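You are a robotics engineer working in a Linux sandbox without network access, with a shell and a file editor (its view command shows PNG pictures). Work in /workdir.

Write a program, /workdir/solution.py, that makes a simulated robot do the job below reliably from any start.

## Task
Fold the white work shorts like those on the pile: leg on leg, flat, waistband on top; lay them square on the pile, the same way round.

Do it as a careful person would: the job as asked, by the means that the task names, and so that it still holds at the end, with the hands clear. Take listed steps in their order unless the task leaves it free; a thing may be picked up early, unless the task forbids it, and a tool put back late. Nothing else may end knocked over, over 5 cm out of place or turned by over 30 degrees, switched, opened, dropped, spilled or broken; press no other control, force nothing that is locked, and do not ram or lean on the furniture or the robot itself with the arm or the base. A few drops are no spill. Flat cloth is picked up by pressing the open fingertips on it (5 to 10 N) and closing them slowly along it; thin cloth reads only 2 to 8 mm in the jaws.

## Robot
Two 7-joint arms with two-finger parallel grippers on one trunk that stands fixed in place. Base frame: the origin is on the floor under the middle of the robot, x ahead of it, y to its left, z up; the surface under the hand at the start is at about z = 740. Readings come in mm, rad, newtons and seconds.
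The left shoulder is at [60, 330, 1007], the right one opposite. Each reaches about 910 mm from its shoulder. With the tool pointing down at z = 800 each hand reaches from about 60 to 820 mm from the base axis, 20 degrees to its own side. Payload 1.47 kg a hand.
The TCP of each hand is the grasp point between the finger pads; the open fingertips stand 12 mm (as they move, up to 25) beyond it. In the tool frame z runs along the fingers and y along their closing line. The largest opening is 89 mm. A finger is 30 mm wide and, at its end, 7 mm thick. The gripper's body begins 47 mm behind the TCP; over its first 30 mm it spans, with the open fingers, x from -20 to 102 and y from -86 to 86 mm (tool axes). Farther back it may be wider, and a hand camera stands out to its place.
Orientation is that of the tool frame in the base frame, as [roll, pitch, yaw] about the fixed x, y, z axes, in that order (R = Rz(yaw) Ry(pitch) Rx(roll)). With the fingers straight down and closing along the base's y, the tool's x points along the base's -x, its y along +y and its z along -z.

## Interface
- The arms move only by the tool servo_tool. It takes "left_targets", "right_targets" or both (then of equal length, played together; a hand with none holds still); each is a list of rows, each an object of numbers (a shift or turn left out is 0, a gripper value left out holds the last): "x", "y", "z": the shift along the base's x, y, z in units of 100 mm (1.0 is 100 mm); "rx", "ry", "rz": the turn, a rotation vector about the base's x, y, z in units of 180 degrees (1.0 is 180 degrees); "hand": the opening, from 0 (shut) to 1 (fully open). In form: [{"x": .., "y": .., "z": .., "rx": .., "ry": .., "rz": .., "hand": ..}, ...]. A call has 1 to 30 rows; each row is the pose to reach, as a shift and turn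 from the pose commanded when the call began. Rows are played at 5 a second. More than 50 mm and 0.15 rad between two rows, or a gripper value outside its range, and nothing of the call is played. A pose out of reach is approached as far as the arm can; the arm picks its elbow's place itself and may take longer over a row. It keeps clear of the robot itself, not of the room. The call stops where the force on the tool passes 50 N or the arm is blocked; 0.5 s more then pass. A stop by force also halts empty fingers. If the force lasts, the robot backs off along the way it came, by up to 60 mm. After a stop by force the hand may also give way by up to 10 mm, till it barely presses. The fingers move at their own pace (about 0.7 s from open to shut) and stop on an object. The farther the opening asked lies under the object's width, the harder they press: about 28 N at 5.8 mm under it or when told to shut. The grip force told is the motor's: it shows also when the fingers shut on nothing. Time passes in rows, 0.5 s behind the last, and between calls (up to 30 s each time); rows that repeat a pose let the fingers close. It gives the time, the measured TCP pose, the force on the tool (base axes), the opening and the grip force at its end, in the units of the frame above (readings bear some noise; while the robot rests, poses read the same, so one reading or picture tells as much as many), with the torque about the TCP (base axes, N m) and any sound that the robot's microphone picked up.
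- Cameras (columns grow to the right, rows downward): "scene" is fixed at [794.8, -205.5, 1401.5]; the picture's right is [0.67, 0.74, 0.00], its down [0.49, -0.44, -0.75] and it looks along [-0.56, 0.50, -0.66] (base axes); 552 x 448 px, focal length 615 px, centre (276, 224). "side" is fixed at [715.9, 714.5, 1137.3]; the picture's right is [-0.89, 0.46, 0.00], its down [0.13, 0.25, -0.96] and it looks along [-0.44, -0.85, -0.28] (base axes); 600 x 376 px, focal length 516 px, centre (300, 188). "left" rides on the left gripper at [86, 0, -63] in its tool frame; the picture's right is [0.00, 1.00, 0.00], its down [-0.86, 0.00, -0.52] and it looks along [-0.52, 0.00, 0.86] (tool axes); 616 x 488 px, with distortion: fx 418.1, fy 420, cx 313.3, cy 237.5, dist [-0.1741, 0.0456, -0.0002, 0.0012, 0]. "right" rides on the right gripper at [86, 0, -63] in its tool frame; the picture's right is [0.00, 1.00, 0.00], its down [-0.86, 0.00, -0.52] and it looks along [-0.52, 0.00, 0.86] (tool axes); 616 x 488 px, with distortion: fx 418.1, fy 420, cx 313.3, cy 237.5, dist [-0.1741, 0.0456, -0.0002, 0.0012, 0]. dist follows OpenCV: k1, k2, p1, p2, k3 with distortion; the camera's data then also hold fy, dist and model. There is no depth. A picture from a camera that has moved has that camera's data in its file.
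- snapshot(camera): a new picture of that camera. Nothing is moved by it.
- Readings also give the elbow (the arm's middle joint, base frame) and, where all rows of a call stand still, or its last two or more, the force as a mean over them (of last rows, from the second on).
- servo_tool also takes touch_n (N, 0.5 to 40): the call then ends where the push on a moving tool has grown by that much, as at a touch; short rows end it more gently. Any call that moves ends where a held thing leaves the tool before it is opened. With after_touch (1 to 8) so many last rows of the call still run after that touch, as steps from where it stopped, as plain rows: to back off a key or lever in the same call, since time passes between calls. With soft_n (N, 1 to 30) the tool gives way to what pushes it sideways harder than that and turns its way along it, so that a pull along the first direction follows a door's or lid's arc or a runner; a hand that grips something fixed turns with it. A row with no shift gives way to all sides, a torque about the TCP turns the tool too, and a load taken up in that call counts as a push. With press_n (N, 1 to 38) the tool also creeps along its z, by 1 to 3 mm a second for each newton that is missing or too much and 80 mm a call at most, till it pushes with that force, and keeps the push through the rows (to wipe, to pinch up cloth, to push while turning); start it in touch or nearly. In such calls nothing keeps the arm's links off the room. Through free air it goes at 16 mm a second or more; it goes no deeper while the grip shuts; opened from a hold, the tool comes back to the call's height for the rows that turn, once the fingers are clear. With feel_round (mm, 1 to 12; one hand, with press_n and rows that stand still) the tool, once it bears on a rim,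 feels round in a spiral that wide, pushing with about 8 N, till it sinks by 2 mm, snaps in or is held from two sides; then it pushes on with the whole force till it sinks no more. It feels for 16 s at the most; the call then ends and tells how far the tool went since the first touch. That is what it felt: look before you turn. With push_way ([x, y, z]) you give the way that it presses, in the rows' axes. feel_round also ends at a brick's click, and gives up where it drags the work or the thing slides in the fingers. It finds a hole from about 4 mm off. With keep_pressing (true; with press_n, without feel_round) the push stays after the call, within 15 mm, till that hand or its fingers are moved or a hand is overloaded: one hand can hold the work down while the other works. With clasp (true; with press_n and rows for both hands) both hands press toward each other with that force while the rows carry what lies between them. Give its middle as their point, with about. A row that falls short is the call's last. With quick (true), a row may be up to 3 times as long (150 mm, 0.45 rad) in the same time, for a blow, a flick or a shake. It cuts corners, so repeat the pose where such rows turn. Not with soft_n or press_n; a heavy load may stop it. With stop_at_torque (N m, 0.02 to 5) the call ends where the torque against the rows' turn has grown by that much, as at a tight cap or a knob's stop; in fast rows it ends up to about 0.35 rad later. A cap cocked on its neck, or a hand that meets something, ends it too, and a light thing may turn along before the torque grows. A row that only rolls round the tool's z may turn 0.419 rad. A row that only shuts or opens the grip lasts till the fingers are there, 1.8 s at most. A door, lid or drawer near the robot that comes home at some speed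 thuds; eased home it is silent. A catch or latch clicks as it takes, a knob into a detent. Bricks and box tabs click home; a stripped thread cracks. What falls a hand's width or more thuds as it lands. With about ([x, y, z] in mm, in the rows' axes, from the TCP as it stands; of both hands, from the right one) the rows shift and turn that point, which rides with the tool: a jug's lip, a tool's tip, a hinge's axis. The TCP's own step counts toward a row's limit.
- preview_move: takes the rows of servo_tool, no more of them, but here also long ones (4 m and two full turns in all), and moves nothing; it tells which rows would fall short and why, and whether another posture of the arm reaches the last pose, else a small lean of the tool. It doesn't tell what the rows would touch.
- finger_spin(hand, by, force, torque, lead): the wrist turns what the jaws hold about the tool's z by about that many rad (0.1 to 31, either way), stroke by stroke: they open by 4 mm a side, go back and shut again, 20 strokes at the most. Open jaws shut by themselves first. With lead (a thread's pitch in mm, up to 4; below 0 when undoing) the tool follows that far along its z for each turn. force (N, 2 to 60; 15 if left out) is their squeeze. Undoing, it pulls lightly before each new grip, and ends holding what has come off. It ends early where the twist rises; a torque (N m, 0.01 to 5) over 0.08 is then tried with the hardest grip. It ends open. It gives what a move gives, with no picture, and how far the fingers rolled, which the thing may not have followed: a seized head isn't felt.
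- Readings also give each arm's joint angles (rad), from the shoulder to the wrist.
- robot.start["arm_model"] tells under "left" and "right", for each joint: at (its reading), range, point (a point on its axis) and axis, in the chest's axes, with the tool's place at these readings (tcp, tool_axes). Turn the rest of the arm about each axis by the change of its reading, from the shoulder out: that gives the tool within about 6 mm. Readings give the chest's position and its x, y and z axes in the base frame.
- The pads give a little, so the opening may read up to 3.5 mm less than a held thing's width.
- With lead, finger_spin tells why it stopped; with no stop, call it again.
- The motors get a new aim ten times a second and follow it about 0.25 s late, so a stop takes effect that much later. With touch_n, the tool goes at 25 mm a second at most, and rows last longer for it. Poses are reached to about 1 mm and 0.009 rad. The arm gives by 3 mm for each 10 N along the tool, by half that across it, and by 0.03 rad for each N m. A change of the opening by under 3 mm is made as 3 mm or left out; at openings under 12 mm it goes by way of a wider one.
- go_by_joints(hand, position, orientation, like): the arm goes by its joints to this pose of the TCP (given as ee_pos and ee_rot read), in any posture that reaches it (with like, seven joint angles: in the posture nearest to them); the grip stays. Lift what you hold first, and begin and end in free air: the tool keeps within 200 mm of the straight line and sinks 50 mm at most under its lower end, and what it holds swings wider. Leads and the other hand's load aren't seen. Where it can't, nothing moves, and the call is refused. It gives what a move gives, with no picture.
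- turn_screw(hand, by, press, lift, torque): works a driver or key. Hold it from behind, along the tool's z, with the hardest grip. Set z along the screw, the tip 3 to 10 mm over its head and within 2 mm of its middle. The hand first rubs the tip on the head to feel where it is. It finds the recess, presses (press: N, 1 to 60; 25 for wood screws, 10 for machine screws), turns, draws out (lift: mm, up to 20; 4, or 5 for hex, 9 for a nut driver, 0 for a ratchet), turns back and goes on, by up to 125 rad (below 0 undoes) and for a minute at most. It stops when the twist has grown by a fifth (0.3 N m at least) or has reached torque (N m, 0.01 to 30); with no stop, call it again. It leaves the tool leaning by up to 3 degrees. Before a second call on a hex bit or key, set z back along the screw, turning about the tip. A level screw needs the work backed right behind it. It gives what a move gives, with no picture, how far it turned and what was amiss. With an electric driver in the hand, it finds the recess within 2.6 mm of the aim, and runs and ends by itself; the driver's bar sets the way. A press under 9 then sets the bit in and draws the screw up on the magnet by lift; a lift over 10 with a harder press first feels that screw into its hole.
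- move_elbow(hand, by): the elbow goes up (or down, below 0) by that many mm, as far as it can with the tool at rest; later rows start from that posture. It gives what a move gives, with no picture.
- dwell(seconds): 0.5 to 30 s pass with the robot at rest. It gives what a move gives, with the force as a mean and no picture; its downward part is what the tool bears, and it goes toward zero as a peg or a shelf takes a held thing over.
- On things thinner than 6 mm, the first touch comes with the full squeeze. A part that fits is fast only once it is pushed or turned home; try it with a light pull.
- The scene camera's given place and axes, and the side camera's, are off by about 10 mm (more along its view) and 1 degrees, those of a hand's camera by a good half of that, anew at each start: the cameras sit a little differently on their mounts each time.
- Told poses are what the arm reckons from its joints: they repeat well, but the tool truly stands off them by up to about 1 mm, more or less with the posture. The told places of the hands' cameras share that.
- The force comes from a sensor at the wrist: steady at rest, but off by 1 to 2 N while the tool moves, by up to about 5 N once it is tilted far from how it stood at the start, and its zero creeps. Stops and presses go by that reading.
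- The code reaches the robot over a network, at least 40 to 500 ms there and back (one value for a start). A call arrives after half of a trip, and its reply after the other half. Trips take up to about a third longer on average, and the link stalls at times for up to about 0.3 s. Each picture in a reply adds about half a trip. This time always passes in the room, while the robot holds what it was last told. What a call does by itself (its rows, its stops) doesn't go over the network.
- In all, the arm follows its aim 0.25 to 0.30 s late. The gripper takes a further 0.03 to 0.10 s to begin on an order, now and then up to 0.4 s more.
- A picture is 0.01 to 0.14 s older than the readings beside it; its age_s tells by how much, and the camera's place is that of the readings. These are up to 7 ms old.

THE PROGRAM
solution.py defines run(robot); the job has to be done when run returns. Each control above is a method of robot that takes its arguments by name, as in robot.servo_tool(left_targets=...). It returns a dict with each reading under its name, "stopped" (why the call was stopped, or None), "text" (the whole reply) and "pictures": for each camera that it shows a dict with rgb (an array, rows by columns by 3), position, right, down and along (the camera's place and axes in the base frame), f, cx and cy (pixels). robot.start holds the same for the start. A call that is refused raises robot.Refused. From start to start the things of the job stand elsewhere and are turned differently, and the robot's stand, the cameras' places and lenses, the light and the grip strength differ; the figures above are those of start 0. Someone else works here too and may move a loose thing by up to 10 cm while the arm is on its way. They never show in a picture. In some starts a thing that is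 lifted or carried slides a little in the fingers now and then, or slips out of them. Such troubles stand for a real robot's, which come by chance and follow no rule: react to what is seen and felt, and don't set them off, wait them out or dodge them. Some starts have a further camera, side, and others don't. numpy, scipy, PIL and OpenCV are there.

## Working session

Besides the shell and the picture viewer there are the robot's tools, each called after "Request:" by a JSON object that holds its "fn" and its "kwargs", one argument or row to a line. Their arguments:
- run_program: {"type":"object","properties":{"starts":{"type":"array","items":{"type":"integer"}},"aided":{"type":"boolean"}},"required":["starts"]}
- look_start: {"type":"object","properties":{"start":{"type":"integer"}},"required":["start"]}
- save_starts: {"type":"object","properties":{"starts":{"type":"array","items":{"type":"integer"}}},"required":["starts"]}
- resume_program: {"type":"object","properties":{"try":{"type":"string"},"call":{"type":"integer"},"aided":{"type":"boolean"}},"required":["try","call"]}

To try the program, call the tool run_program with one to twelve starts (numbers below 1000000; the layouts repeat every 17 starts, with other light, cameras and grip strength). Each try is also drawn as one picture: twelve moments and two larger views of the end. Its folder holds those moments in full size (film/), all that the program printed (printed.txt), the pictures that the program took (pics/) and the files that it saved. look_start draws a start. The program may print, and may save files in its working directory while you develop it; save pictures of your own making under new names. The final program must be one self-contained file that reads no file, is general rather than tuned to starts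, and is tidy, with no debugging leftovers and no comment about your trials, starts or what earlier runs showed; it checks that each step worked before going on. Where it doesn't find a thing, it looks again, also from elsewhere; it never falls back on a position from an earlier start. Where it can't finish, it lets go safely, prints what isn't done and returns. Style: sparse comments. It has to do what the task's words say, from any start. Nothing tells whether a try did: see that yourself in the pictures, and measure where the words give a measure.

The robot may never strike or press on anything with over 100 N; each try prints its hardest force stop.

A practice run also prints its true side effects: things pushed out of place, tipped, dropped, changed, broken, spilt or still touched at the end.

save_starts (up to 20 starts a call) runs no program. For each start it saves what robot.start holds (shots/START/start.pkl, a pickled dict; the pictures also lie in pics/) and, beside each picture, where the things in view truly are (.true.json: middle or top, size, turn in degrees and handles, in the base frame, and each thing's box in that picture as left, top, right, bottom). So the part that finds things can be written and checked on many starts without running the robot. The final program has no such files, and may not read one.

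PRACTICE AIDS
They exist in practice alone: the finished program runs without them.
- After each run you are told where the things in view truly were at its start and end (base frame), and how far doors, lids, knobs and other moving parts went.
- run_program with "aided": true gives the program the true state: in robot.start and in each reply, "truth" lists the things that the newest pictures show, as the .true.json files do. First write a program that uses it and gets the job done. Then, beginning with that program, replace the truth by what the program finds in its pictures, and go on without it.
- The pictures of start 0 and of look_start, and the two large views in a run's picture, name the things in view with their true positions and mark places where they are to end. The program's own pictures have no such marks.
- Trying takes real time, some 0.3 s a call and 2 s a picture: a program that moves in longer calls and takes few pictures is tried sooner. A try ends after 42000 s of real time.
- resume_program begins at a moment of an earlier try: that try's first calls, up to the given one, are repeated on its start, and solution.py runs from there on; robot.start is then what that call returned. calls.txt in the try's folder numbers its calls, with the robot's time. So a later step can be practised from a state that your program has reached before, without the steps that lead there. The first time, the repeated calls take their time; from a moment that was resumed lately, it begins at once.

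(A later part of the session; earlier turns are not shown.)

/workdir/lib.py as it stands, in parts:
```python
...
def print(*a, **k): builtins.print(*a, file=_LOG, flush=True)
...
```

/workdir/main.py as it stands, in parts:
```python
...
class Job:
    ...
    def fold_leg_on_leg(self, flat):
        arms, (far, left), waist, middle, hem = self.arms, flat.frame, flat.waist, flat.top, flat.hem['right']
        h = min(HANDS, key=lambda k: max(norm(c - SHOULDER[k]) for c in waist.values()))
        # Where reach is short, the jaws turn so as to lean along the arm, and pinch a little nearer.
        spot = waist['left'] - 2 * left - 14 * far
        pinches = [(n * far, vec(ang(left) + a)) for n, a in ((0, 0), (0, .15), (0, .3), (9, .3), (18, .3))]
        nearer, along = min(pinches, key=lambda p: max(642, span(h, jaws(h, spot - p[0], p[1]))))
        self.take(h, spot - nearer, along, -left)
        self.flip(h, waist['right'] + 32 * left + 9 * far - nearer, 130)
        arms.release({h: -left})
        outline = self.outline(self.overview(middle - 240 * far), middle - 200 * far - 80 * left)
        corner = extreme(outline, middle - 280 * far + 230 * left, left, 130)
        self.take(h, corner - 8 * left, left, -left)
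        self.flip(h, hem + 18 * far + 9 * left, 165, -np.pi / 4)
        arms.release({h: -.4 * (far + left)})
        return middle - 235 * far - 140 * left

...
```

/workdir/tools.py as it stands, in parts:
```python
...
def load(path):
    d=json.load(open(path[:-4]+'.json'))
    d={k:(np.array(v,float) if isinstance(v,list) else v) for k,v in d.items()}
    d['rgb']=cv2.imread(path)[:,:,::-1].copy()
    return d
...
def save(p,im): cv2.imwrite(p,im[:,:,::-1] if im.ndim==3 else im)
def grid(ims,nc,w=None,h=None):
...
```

```bash
cd /workdir; sed -i 's/hem + 18 \* far + 9 \* left/hem + 23 * far + 9 * left/' main.py; cp main.py solution.py; cp main.py main_031.py; python3 -c "import solution"; diff main_029.py solution.py; ls runs | sed 's/.*start//' | sort -n | uniq | tr '\n' ' '
```

```text
804c804
<         self.flip(h, hem + 18 * far + 9 * left, 165, -np.pi / 4)
---
>         self.flip(h, hem + 23 * far + 9 * left, 165, -np.pi / 4)
0 1 2 3 4 5 6 7 8 9 10 11 12 13 14 15 16 17 18 19 20 21 22 23 24 25 26 27 28 29 30 31 32 33 34 35 36 37 38 39 41 42 43 44 45 47 49 50 54 55 62 71 79 102 103 104 105 107 110 112 113 114 115 116 118 119 120 122 123 125 126 127 128 130 134 139 147 172 173 175 177 179 180 181 182 183 184 185 186 204 205 208 210 211 212 213 214 215 216 217 220 
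```

Request:
{"fn": "run_program", "kwargs": {
  "starts": [234,251,222,223,224,226,231,232,233,235,236,237]
}}

```text
start 234: the program ran to its end; ended at 307 s after 162 calls; force stops 0; side effects: none; picture: runs/031_start234/film.png
truly, at the start (base frame, mm): white work shorts middle [589.0, -6.0, 773.0], its own corners (two of the hem, then the upper outer ends) [[540.0, -3.0, 741.0], [562.0, -118.0, 741.0], [672.0, -117.0, 745.0], [677.0, 34.0, 743.0]], the middle of its top edge [621.0, -79.0, 741.0], 19% lying open; folded white work shorts middle [614.0, 336.0, 764.0], turned -95.0 degrees; folded white work shorts middle [606.0, 342.0, 748.0], turned -98.0 degrees; ribbed paste roller middle [450.0, -570.0, 772.0], turned -90.0 degrees
truly, at the end (base frame, mm): white work shorts middle [599.0, 353.0, 782.0], its own corners (two of the hem, then the upper outer ends) [[633.0, 192.0, 779.0], [654.0, 188.0, 784.0], [749.0, 306.0, 781.0], [737.0, 284.0, 787.0]], the middle of its top edge [756.0, 468.0, 795.0], 31% lying open; ribbed paste roller middle [450.0, -570.0, 772.0], turned -90.0 degrees; press roller middle [520.0, -570.0, 772.0], turned -90.0 degrees; roller rest middle [545.0, -570.0, 758.0], turned -90.0 degrees; guide rod middle [580.0, -570.0, 772.0], turned -90.0 degrees

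start 251: the program ran to its end; ended at 250 s after 136 calls; force stops 0; side effects: none; picture: runs/031_start251/film.png
truly, at the start (base frame, mm): white work shorts middle [589.0, -6.0, 773.0], its own corners (two of the hem, then the upper outer ends) [[540.0, -3.0, 741.0], [562.0, -118.0, 741.0], [672.0, -117.0, 745.0], [677.0, 34.0, 743.0]], the middle of its top edge [621.0, -79.0, 741.0], 19% lying open; folded white work shorts middle [614.0, 336.0, 764.0], turned -95.0 degrees; folded white work shorts middle [606.0, 342.0, 748.0], turned -98.0 degrees
truly, at the end (base frame, mm): white work shorts middle [604.0, 351.0, 782.0], its own corners (two of the hem, then the upper outer ends) [[651.0, 196.0, 774.0], [671.0, 188.0, 777.0], [757.0, 303.0, 784.0], [742.0, 300.0, 796.0]], the middle of its top edge [757.0, 478.0, 784.0], 31% lying open; ribbed paste roller middle [450.0, -570.0, 772.0], turned -90.0 degrees; press roller middle [520.0, -570.0, 772.0], turned -90.0 degrees; roller rest middle [545.0, -570.0, 758.0], turned -90.0 degrees; guide rod middle [580.0, -570.0, 772.0], turned -90.0 degrees

start 222: the program ran to its end; ended at 338 s after 177 calls; force stops 0; side effects: none; picture: runs/031_start222/film.png
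truly, at the start (base frame, mm): white work shorts middle [505.0, 107.0, 773.0], its own corners (two of the hem, then the upper outer ends) [[456.0, 110.0, 741.0], [478.0, -5.0, 741.0], [588.0, -4.0, 745.0], [593.0, 147.0, 743.0]], the middle of its top edge [537.0, 34.0, 741.0], 19% lying open; folded white work shorts middle [516.0, 533.0, 764.0], turned -74.0 degrees; folded white work shorts middle [507.0, 541.0, 748.0], turned -76.0 degrees; guide rod middle [430.0, -470.0, 772.0], turned -90.0 degrees; press roller middle [370.0, -470.0, 772.0], turned -90.0 degrees
truly, at the end (base frame, mm): white work shorts middle [494.0, 538.0, 782.0], its own corners (two of the hem, then the upper outer ends) [[614.0, 414.0, 774.0], [633.0, 414.0, 788.0], [644.0, 558.0, 774.0], [635.0, 555.0, 794.0]], the middle of its top edge [579.0, 719.0, 782.0], 31% lying open; press roller middle [370.0, -470.0, 772.0], turned -90.0 degrees; guide rod middle [430.0, -470.0, 772.0], turned -90.0 degrees; ribbed paste roller middle [300.0, -470.0, 772.0], turned -90.0 degrees; roller rest middle [395.0, -470.0, 758.0], turned -90.0 degrees; roll spindle middle [490.0, -477.0, 772.0], turned -90.0 degrees; folded white work shorts middle [511.0, 531.0, 764.0], turned -72.0 degrees; folded white work shorts middle [499.0, 533.0, 748.0], turned -74.0 degrees

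start 223: the program ran to its end; ended at 280 s after 156 calls; force stops 0; side effects: none; picture: runs/031_start223/film.png
truly, at the start (base frame, mm): white work shorts middle [531.0, 196.0, 773.0], its own corners (two of the hem, then the upper outer ends) [[482.0, 198.0, 741.0], [507.0, 83.0, 741.0], [617.0, 87.0, 745.0], [618.0, 238.0, 743.0]], the middle of its top edge [564.0, 124.0, 741.0], 19% lying open; folded white work shorts middle [509.0, 604.0, 764.0], turned -110.0 degrees; folded white work shorts middle [514.0, 618.0, 748.0], turned -113.0 degrees
truly, at the end (base frame, mm): white work shorts middle [512.0, 623.0, 785.0], its own corners (two of the hem, then the upper outer ends) [[497.0, 469.0, 774.0], [533.0, 450.0, 780.0], [640.0, 543.0, 777.0], [630.0, 535.0, 791.0]], the middle of its top edge [695.0, 691.0, 777.0], 30% lying open; ribbed paste roller middle [350.0, -420.0, 772.0], turned -90.0 degrees; press roller middle [420.0, -420.0, 772.0], turned -90.0 degrees; guide rod middle [480.0, -420.0, 772.0], turned -90.0 degrees; roller rest middle [445.0, -420.0, 758.0], turned -90.0 degrees; roll spindle middle [540.0, -427.0, 772.0], turned -90.0 degrees

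start 224: the program ran to its end; ended at 278 s after 149 calls; force stops 0; side effects: none; picture: runs/031_start224/film.png
truly, at the start (base frame, mm): white work shorts middle [542.0, -174.0, 773.0], its own corners (two of the hem, then the upper outer ends) [[498.0, -155.0, 741.0], [480.0, -271.0, 741.0], [585.0, -306.0, 745.0], [639.0, -165.0, 743.0]], the middle of its top edge [549.0, -253.0, 741.0], 19% lying open; folded white work shorts middle [575.0, 303.0, 764.0], turned -99.0 degrees; folded white work shorts middle [571.0, 311.0, 748.0], turned -102.0 degrees; press roller middle [420.0, -670.0, 772.0], turned -90.0 degrees; ribbed paste roller middle [350.0, -670.0, 772.0], turned -90.0 degrees
truly, at the end (base frame, mm): white work shorts middle [562.0, 315.0, 781.0], its own corners (two of the hem, then the upper outer ends) [[586.0, 163.0, 774.0], [623.0, 154.0, 783.0], [700.0, 238.0, 782.0], [680.0, 225.0, 793.0]], the middle of its top edge [729.0, 401.0, 799.0], 31% lying open; ribbed paste roller middle [350.0, -670.0, 772.0], turned -90.0 degrees; press roller middle [420.0, -670.0, 772.0], turned -90.0 degrees; folded white work shorts middle [575.0, 303.0, 764.0], turned -99.0 degrees

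start 226: the program ran to its end; ended at 269 s after 154 calls; force stops 0; side effects: none; picture: runs/031_start226/film.png
truly, at the start (base frame, mm): white work shorts middle [510.0, 4.0, 773.0], its own corners (two of the hem, then the upper outer ends) [[464.0, 20.0, 741.0], [453.0, -97.0, 741.0], [559.0, -126.0, 745.0], [606.0, 17.0, 743.0]], the middle of its top edge [520.0, -75.0, 741.0], 19% lying open; folded white work shorts middle [464.0, 398.0, 764.0], turned -92.0 degrees; folded white work shorts middle [456.0, 399.0, 748.0], turned -94.0 degrees
truly, at the end (base frame, mm): white work shorts middle [449.0, 419.0, 783.0], its own corners (two of the hem, then the upper outer ends) [[491.0, 264.0, 776.0], [543.0, 267.0, 781.0], [594.0, 394.0, 785.0], [592.0, 378.0, 793.0]], the middle of its top edge [593.0, 550.0, 778.0], 31% lying open; folded white work shorts middle [464.0, 398.0, 764.0], turned -92.0 degrees; ribbed paste roller middle [350.0, -570.0, 772.0], turned -90.0 degrees; press roller middle [420.0, -570.0, 772.0], turned -90.0 degrees; guide rod middle [480.0, -570.0, 772.0], turned -90.0 degrees; folded white work shorts middle [456.0, 399.0, 748.0], turned -94.0 degrees; roller rest middle [445.0, -570.0, 758.0], turned -90.0 degrees; roll spindle middle [540.0, -577.0, 772.0], turned -90.0 degrees

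start 231: the program ran to its end; ended at 287 s after 154 calls; force stops 0; side effects: none; picture: runs/031_start231/film.png
truly, at the start (base frame, mm): white work shorts middle [539.0, 162.0, 773.0], its own corners (two of the hem, then the upper outer ends) [[491.0, 152.0, 741.0], [544.0, 47.0, 741.0], [650.0, 79.0, 745.0], [612.0, 225.0, 743.0]], the middle of its top edge [590.0, 101.0, 741.0], 19% lying open; folded white work shorts middle [517.0, 493.0, 764.0], turned -111.0 degrees; folded white work shorts middle [523.0, 508.0, 748.0], turned -114.0 degrees
truly, at the end (base frame, mm): white work shorts middle [508.0, 516.0, 782.0], its own corners (two of the hem, then the upper outer ends) [[495.0, 349.0, 774.0], [526.0, 333.0, 775.0], [639.0, 433.0, 784.0], [635.0, 435.0, 791.0]], the middle of its top edge [694.0, 587.0, 775.0], 32% lying open; ribbed paste roller middle [350.0, -420.0, 772.0], turned -90.0 degrees; press roller middle [420.0, -420.0, 772.0], turned -90.0 degrees; guide rod middle [480.0, -420.0, 772.0], turned -90.0 degrees; roller rest middle [445.0, -420.0, 758.0], turned -90.0 degrees; roll spindle middle [540.0, -427.0, 772.0], turned -90.0 degrees; folded white work shorts middle [517.0, 493.0, 764.0], turned -111.0 degrees; folded white work shorts middle [523.0, 508.0, 748.0], turned -114.0 degrees

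start 232: the program ran to its end; ended at 247 s after 136 calls; force stops 0; side effects: none; picture: runs/031_start232/film.png
truly, at the start (base frame, mm): white work shorts middle [568.0, -192.0, 773.0], its own corners (two of the hem, then the upper outer ends) [[520.0, -183.0, 741.0], [528.0, -300.0, 741.0], [637.0, -312.0, 745.0], [660.0, -163.0, 743.0]], the middle of its top edge [591.0, -268.0, 741.0], 19% lying open
truly, at the end (base frame, mm): white work shorts middle [634.0, 339.0, 782.0], its own corners (two of the hem, then the upper outer ends) [[660.0, 199.0, 776.0], [693.0, 186.0, 779.0], [781.0, 267.0, 775.0], [765.0, 255.0, 786.0]], the middle of its top edge [798.0, 436.0, 796.0], 31% lying open

start 233: the program ran to its end; ended at 324 s after 154 calls; force stops 0; side effects: none; picture: runs/031_start233/film.png
truly, at the start (base frame, mm): white work shorts middle [488.0, 178.0, 773.0], its own corners (two of the hem, then the upper outer ends) [[443.0, 197.0, 741.0], [427.0, 81.0, 741.0], [532.0, 47.0, 745.0], [585.0, 188.0, 743.0]], the middle of its top edge [495.0, 99.0, 741.0], 19% lying open; guide rod middle [430.0, -420.0, 772.0], turned -90.0 degrees; folded white work shorts middle [482.0, 509.0, 764.0], turned -87.0 degrees; press roller middle [370.0, -420.0, 772.0], turned -90.0 degrees; roller rest middle [395.0, -420.0, 758.0], turned -90.0 degrees
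truly, at the end (base frame, mm): white work shorts middle [465.0, 531.0, 782.0], its own corners (two of the hem, then the upper outer ends) [[493.0, 381.0, 774.0], [558.0, 380.0, 775.0], [618.0, 511.0, 785.0], [614.0, 504.0, 797.0]], the middle of its top edge [597.0, 679.0, 779.0], 31% lying open; press roller middle [370.0, -420.0, 772.0], turned -90.0 degrees; guide rod middle [430.0, -420.0, 772.0], turned -90.0 degrees; ribbed paste roller middle [300.0, -420.0, 772.0], turned -90.0 degrees; roller rest middle [395.0, -420.0, 758.0], turned -90.0 degrees; roll spindle middle [490.0, -427.0, 772.0], turned -90.0 degrees; folded white work shorts middle [482.0, 509.0, 764.0], turned -87.0 degrees; folded white work shorts middle [474.0, 508.0, 748.0], turned -90.0 degrees; paster frame middle [425.0, -670.0, 791.0], turned -90.0 degrees
truly, parts that move: left window turns from 0 (shut) to 40 (open) degrees: 0 at the start, 0 to 0 on the way, 0 at the end

start 235: the program ran to its end; ended at 773 s after 384 calls; force stops 0; side effects: none; picture: runs/031_start235/film.png
truly, at the start (base frame, mm): white work shorts middle [505.0, -5.0, 773.0], its own corners (two of the hem, then the upper outer ends) [[466.0, 23.0, 741.0], [422.0, -86.0, 741.0], [516.0, -144.0, 745.0], [601.0, -19.0, 743.0]], the middle of its top edge [493.0, -84.0, 741.0], 19% lying open; folded white work shorts middle [580.0, 460.0, 764.0], turned -88.0 degrees; folded white work shorts middle [573.0, 458.0, 748.0], turned -91.0 degrees; press roller middle [420.0, -570.0, 772.0], turned -90.0 degrees; ribbed paste roller middle [350.0, -570.0, 772.0], turned -90.0 degrees; guide rod middle [480.0, -570.0, 772.0], turned -90.0 degrees
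truly, at the end (base frame, mm): white work shorts middle [369.0, -17.0, 756.0], its own corners (two of the hem, then the upper outer ends) [[367.0, 215.0, 742.0], [539.0, -127.0, 741.0], [322.0, -244.0, 744.0], [384.0, 59.0, 757.0]], the middle of its top edge [403.0, -73.0, 751.0], 44% lying open; ribbed paste roller middle [350.0, -570.0, 772.0], turned -90.0 degrees; press roller middle [420.0, -570.0, 772.0], turned -90.0 degrees; guide rod middle [480.0, -570.0, 772.0], turned -90.0 degrees; roller rest middle [445.0, -570.0, 758.0], turned -90.0 degrees; folded white work shorts middle [580.0, 460.0, 764.0], turned -88.0 degrees; roll spindle middle [540.0, -577.0, 772.0], turned -90.0 degrees
Not done: the waistband did not come free.

start 236: the program ran to its end; ended at 289 s after 171 calls; force stops 0; side effects: none; picture: runs/031_start236/film.png
truly, at the start (base frame, mm): white work shorts middle [540.0, 254.0, 773.0], its own corners (two of the hem, then the upper outer ends) [[492.0, 245.0, 741.0], [541.0, 138.0, 741.0], [648.0, 166.0, 745.0], [616.0, 314.0, 743.0]], the middle of its top edge [588.0, 190.0, 741.0], 19% lying open; folded white work shorts middle [493.0, 601.0, 764.0], turned -90.0 degrees; folded white work shorts middle [484.0, 600.0, 748.0], turned -93.0 degrees
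truly, at the end (base frame, mm): white work shorts middle [477.0, 609.0, 782.0], its own corners (two of the hem, then the upper outer ends) [[532.0, 449.0, 774.0], [558.0, 451.0, 773.0], [625.0, 577.0, 777.0], [626.0, 581.0, 792.0]], the middle of its top edge [622.0, 738.0, 774.0], 31% lying open; ribbed paste roller middle [350.0, -320.0, 772.0], turned -90.0 degrees; press roller middle [420.0, -320.0, 772.0], turned -90.0 degrees; guide rod middle [480.0, -320.0, 772.0], turned -90.0 degrees; paster frame middle [475.0, -570.0, 791.0], turned -90.0 degrees; roller rest middle [445.0, -320.0, 758.0], turned -90.0 degrees; roll spindle middle [540.0, -327.0, 772.0], turned -90.0 degrees

start 237: the program ran to its end; ended at 524 s after 256 calls; force stops 0; side effects: none; picture: runs/031_start237/film.png
truly, at the start (base frame, mm): white work shorts middle [616.0, 178.0, 773.0], its own corners (two of the hem, then the upper outer ends) [[572.0, 200.0, 741.0], [548.0, 85.0, 741.0], [651.0, 44.0, 745.0], [712.0, 182.0, 743.0]], the middle of its top edge [617.0, 99.0, 741.0], 19% lying open; ribbed paste roller middle [400.0, -320.0, 772.0], turned -90.0 degrees; press roller middle [470.0, -320.0, 772.0], turned -90.0 degrees; folded white work shorts middle [535.0, 704.0, 764.0], turned -73.0 degrees; guide rod middle [530.0, -320.0, 772.0], turned -90.0 degrees; roller rest middle [495.0, -320.0, 758.0], turned -90.0 degrees; folded white work shorts middle [525.0, 712.0, 748.0], turned -75.0 degrees
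truly, at the end (base frame, mm): white work shorts middle [516.0, 717.0, 782.0], its own corners (two of the hem, then the upper outer ends) [[617.0, 586.0, 774.0], [649.0, 591.0, 783.0], [672.0, 738.0, 780.0], [664.0, 716.0, 787.0]], the middle of its top edge [602.0, 890.0, 795.0], 31% lying open; ribbed paste roller middle [400.0, -320.0, 772.0], turned -90.0 degrees; press roller middle [470.0, -320.0, 772.0], turned -90.0 degrees; guide rod middle [530.0, -320.0, 772.0], turned -90.0 degrees; paster frame middle [525.0, -570.0, 791.0], turned -90.0 degrees; roller rest middle [495.0, -320.0, 758.0], turned -90.0 degrees; roll spindle middle [590.0, -327.0, 772.0], turned -90.0 degrees
```

```bash
cd /workdir; python3 ev2.py 031 "{222:(511,531,18)}"; cp pics/s1.png pics/s2.png; python3 ev3.py 031
```

```text
222 1 over true box far,left,near,right [-5, -1, 1, -6] 
223 2 over true box far,left,near,right [12, -3, -10, -13] 
224 3 over true box far,left,near,right [-1, -6, 7, -11] 
226 5 over true box far,left,near,right [-4, 1, 5, -14] 
231 10 over true box far,left,near,right [0, 0, 3, -5] 
232 11 over true box far,left,near,right [12, -4, 0, -16] 
233 12 over true box far,left,near,right [-4, 6, 6, -13] 
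234 13 over true box far,left,near,right [0, -1, 7, -8] 
235 14 over true box far,left,near,right [-244, -213, 14, -3] Not done: the waistband did not come free.
236 15 over true box far,left,near,right [-2, -10, 7, 3] 
237 16 over true box far,left,near,right [-1, 3, 3, -14] 
251 13 over true box far,left,near,right [7, -1, 1, -5] 
222 1 look -2 fit 0.95 true start - found [ 49.7 159.7] -3.5 deg over [1, -2, -1, -6] size [278. 309.]
223 2 look -2 fit 0.98 true start - found [-2.  67.8] -3.6 deg over [-1, 0, -3, -12] size [274. 306.]
224 3 look -1 fit 0.98 true start - found [2.9 1.7] 0.0 deg over [0, -5, 6, -11] size [284. 301.]
226 5 look -1 fit 0.98 true start - found [3.5 1.5] -0.3 deg over [-1, 0, 3, -14] size [280. 304.]
231 10 look -1 fit 0.98 true start - found [ 2.  -1.1] 0.5 deg over [-1, -1, 3, -3] size [280. 313.]
232 11 look -1 fit 1.00 true start - found [ 0.2 -0.8] 0.2 deg over [11, -6, 2, -14] size [290. 297.]
233 12 look -1 fit 0.98 true start - found [4.5 1. ] 0.3 deg over [-1, 7, 3, -13] size [279. 311.]
234 13 look -1 fit 0.98 true start - found [ 1.6 -0. ] 1.3 deg over [-1, -4, 6, -7] size [284. 305.]
236 15 look -2 fit 0.96 true start - found [ 37.8 121.9] -3.8 deg over [5, -3, -1, 2] size [281. 315.]
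237 16 look -2 fit 0.96 true start - found [103.2 311. ] -1.6 deg over [3, -1, -3, -11] size [279. 305.]
251 13 look -1 fit 0.98 true start - found [ 3.1 -0. ] 1.0 deg over [9, -4, 0, -4] size [287. 308.]
```

View /workdir/pics/s2.png

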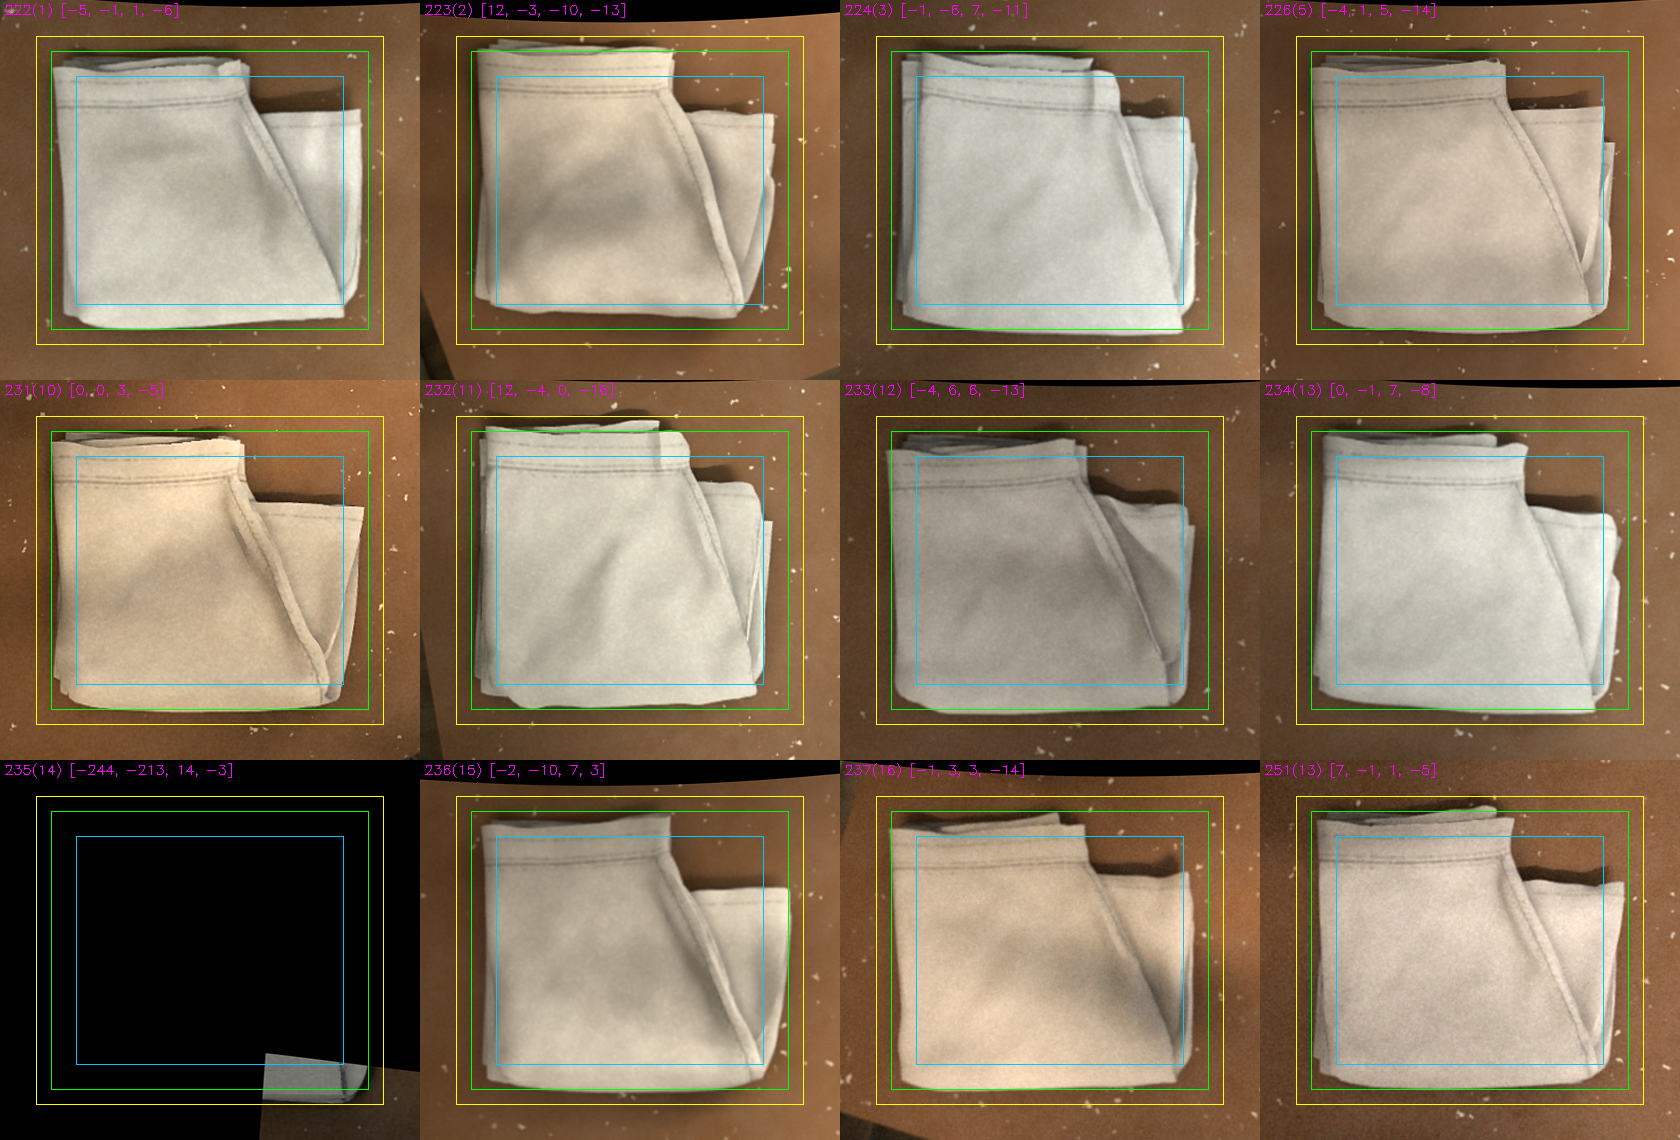

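View /workdir/runs/031_start235/film.png

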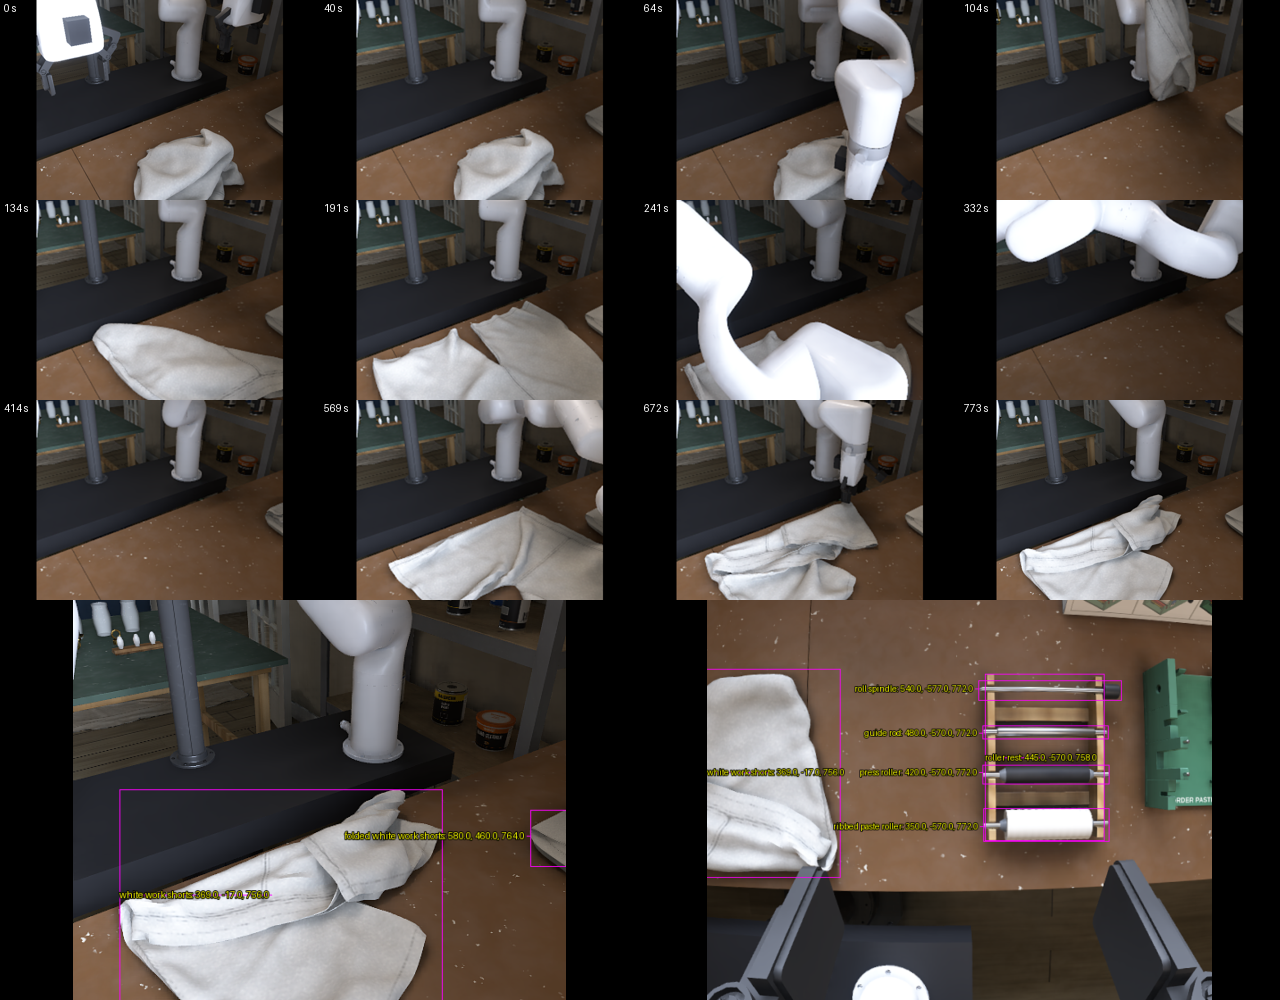

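```bash
cd /workdir; cat > /tmp/all.py <<'EOF'
import sys, glob, numpy as np, cv2
sys.path.insert(0,'/workdir')
import tools
r='runs/'+sys.argv[1]; a,b=int(sys.argv[2]),int(sys.argv[3])
F=sorted(glob.glob(r+'/pics/*_left.png')+glob.glob(r+'/pics/*_right.png'),key=lambda f:int(f.split('/')[-1].split('_')[0]))[2:]
snaps=[l.split() for l in open(r+'/calls.txt') if 'snapshot' in l]
ims=[]
for f,s in list(zip(F,snaps))[a:b]:
    im=tools.load(f)['rgb']; im=np.clip(im*(235/np.percentile(im,99)),0,255).astype(np.uint8)
    im=cv2.resize(im[:420],(396,270),interpolation=cv2.INTER_AREA)
    cv2.putText(im,f"{f.split('/')[-1][:-4]} call {s[0]} t {s[1]}",(4,14),0,.45,(255,255,0),1); ims.append(im)
print(len(F),len(snaps))
tools.save('pics/s1.png',tools.grid(ims,5,396,270))
EOF
python3 /tmp/all.py 031_start235 6 36
```

```text
45 45
```

View /workdir/pics/s1.png

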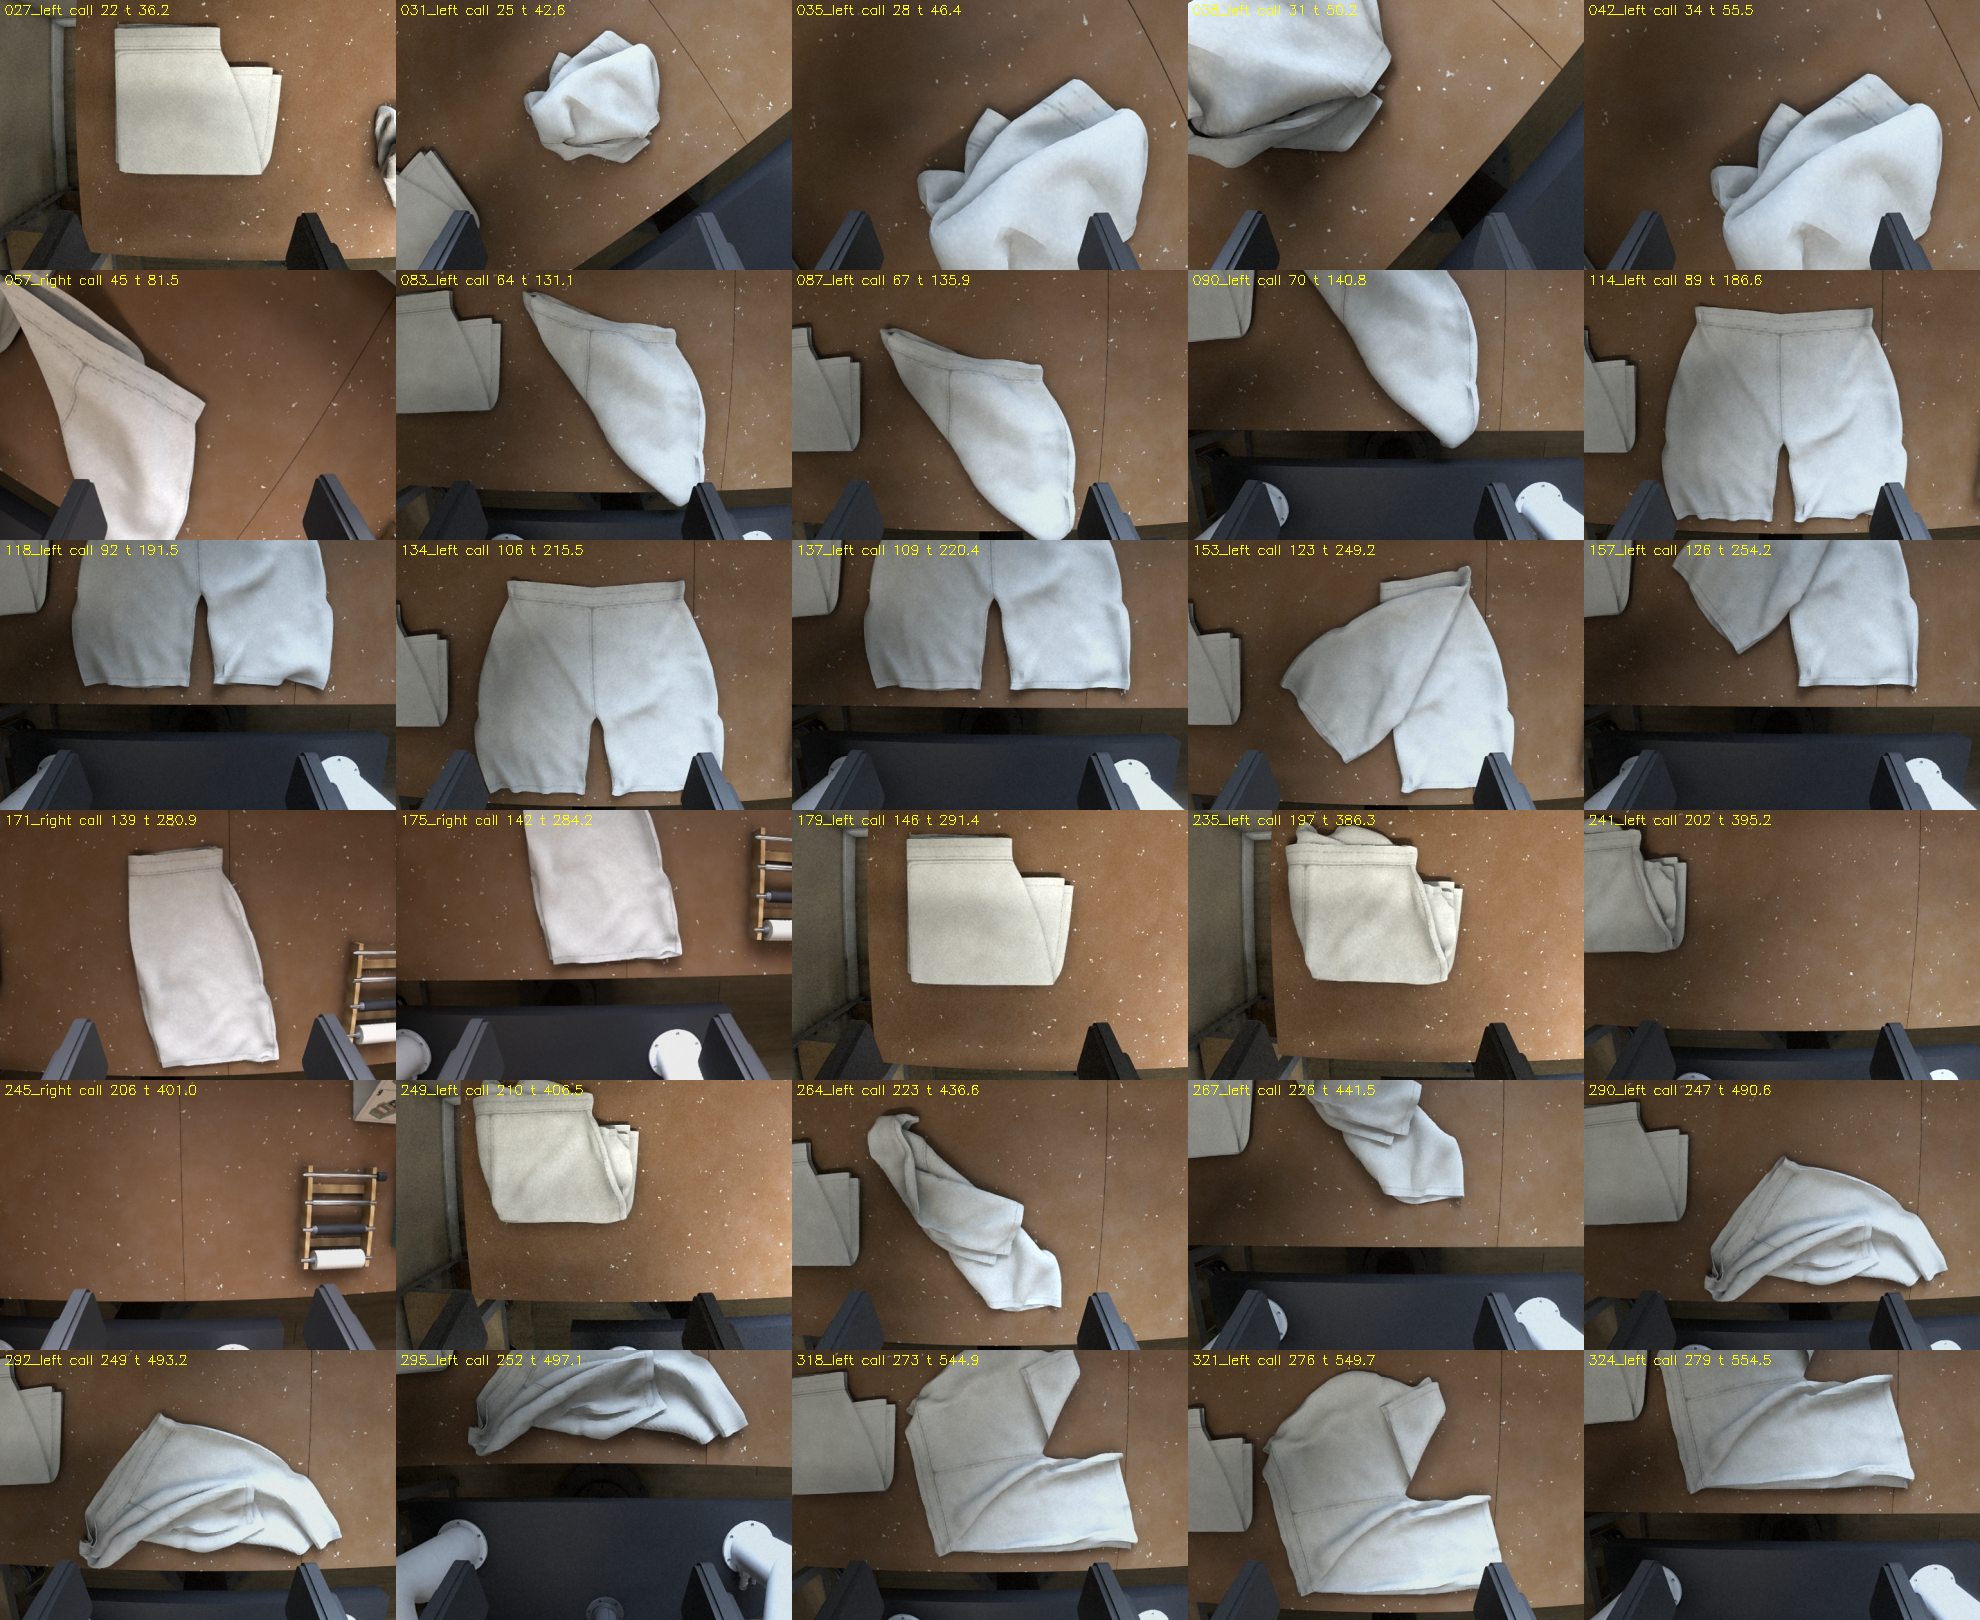

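```bash
cd /workdir; python3 /tmp/all.py 031_start235 36 46; cp pics/s1.png pics/s2.png; python3 /tmp/all.py 031_start237 7 40; sed -n 44,66p runs/031_start235/calls.txt | tr '\n' ';'; echo; sed -n 144,199p runs/031_start235/calls.txt | tr '\n' ';'
```

```text
45 45
36 36
44 81.3 s servo_tool;45 81.5 s snapshot;46 85.5 s go_by_joints;47 86.8 s servo_tool;48 88.3 s servo_tool;49 90.9 s servo_tool;50 96.6 s servo_tool;51 101.7 s servo_tool;52 104.1 s servo_tool;53 105.7 s servo_tool;54 110.0 s go_by_joints;55 111.3 s servo_tool;56 118.2 s servo_tool;57 120.5 s servo_tool;58 121.9 s servo_tool;59 123.2 s servo_tool;60 126.2 s go_by_joints;61 127.5 s servo_tool;62 129.5 s go_by_joints;63 130.9 s servo_tool;64 131.1 s snapshot;65 133.6 s go_by_joints;66 135.7 s servo_tool;
144 289.8 s go_by_joints;145 291.1 s servo_tool;146 291.4 s snapshot;147 295.8 s go_by_joints;148 297.7 s go_by_joints;149 299.1 s servo_tool;150 300.4 s servo_tool;151 303.2 s servo_tool;152 305.9 s servo_tool;153 308.4 s servo_tool;154 310.1 s servo_tool;155 311.2 s servo_tool;156 312.9 s servo_tool;157 314.5 s servo_tool;158 315.4 s servo_tool;159 316.6 s servo_tool;160 318.3 s servo_tool;161 319.8 s servo_tool;162 320.8 s servo_tool;163 321.9 s servo_tool;164 323.6 s servo_tool;165 325.2 s servo_tool;166 326.2 s servo_tool;167 328.7 s servo_tool;168 332.1 s servo_tool;169 336.2 s servo_tool;170 337.6 s servo_tool;171 339.7 s servo_tool;172 342.6 s go_by_joints;173 343.9 s servo_tool;174 346.2 s go_by_joints;175 347.6 s servo_tool;176 348.5 s servo_tool;177 351.8 s servo_tool;178 353.1 s servo_tool;179 354.5 s go_by_joints;180 355.8 s servo_tool;181 356.8 s servo_tool;182 360.0 s servo_tool;183 361.4 s servo_tool;184 362.8 s go_by_joints;185 364.2 s servo_tool;186 365.1 s servo_tool;187 368.2 s servo_tool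;188 369.5 s servo_tool;189 371.5 s go_by_joints;190 372.9 s servo_tool;191 374.6 s servo_tool;192 377.9 s servo_tool;193 380.2 s servo_tool;194 382.7 s go_by_joints;195 384.8 s go_by_joints;196 386.1 s servo_tool;197 386.3 s snapshot;198 388.6 s go_by_joints;199 390.0 s servo_tool;
```

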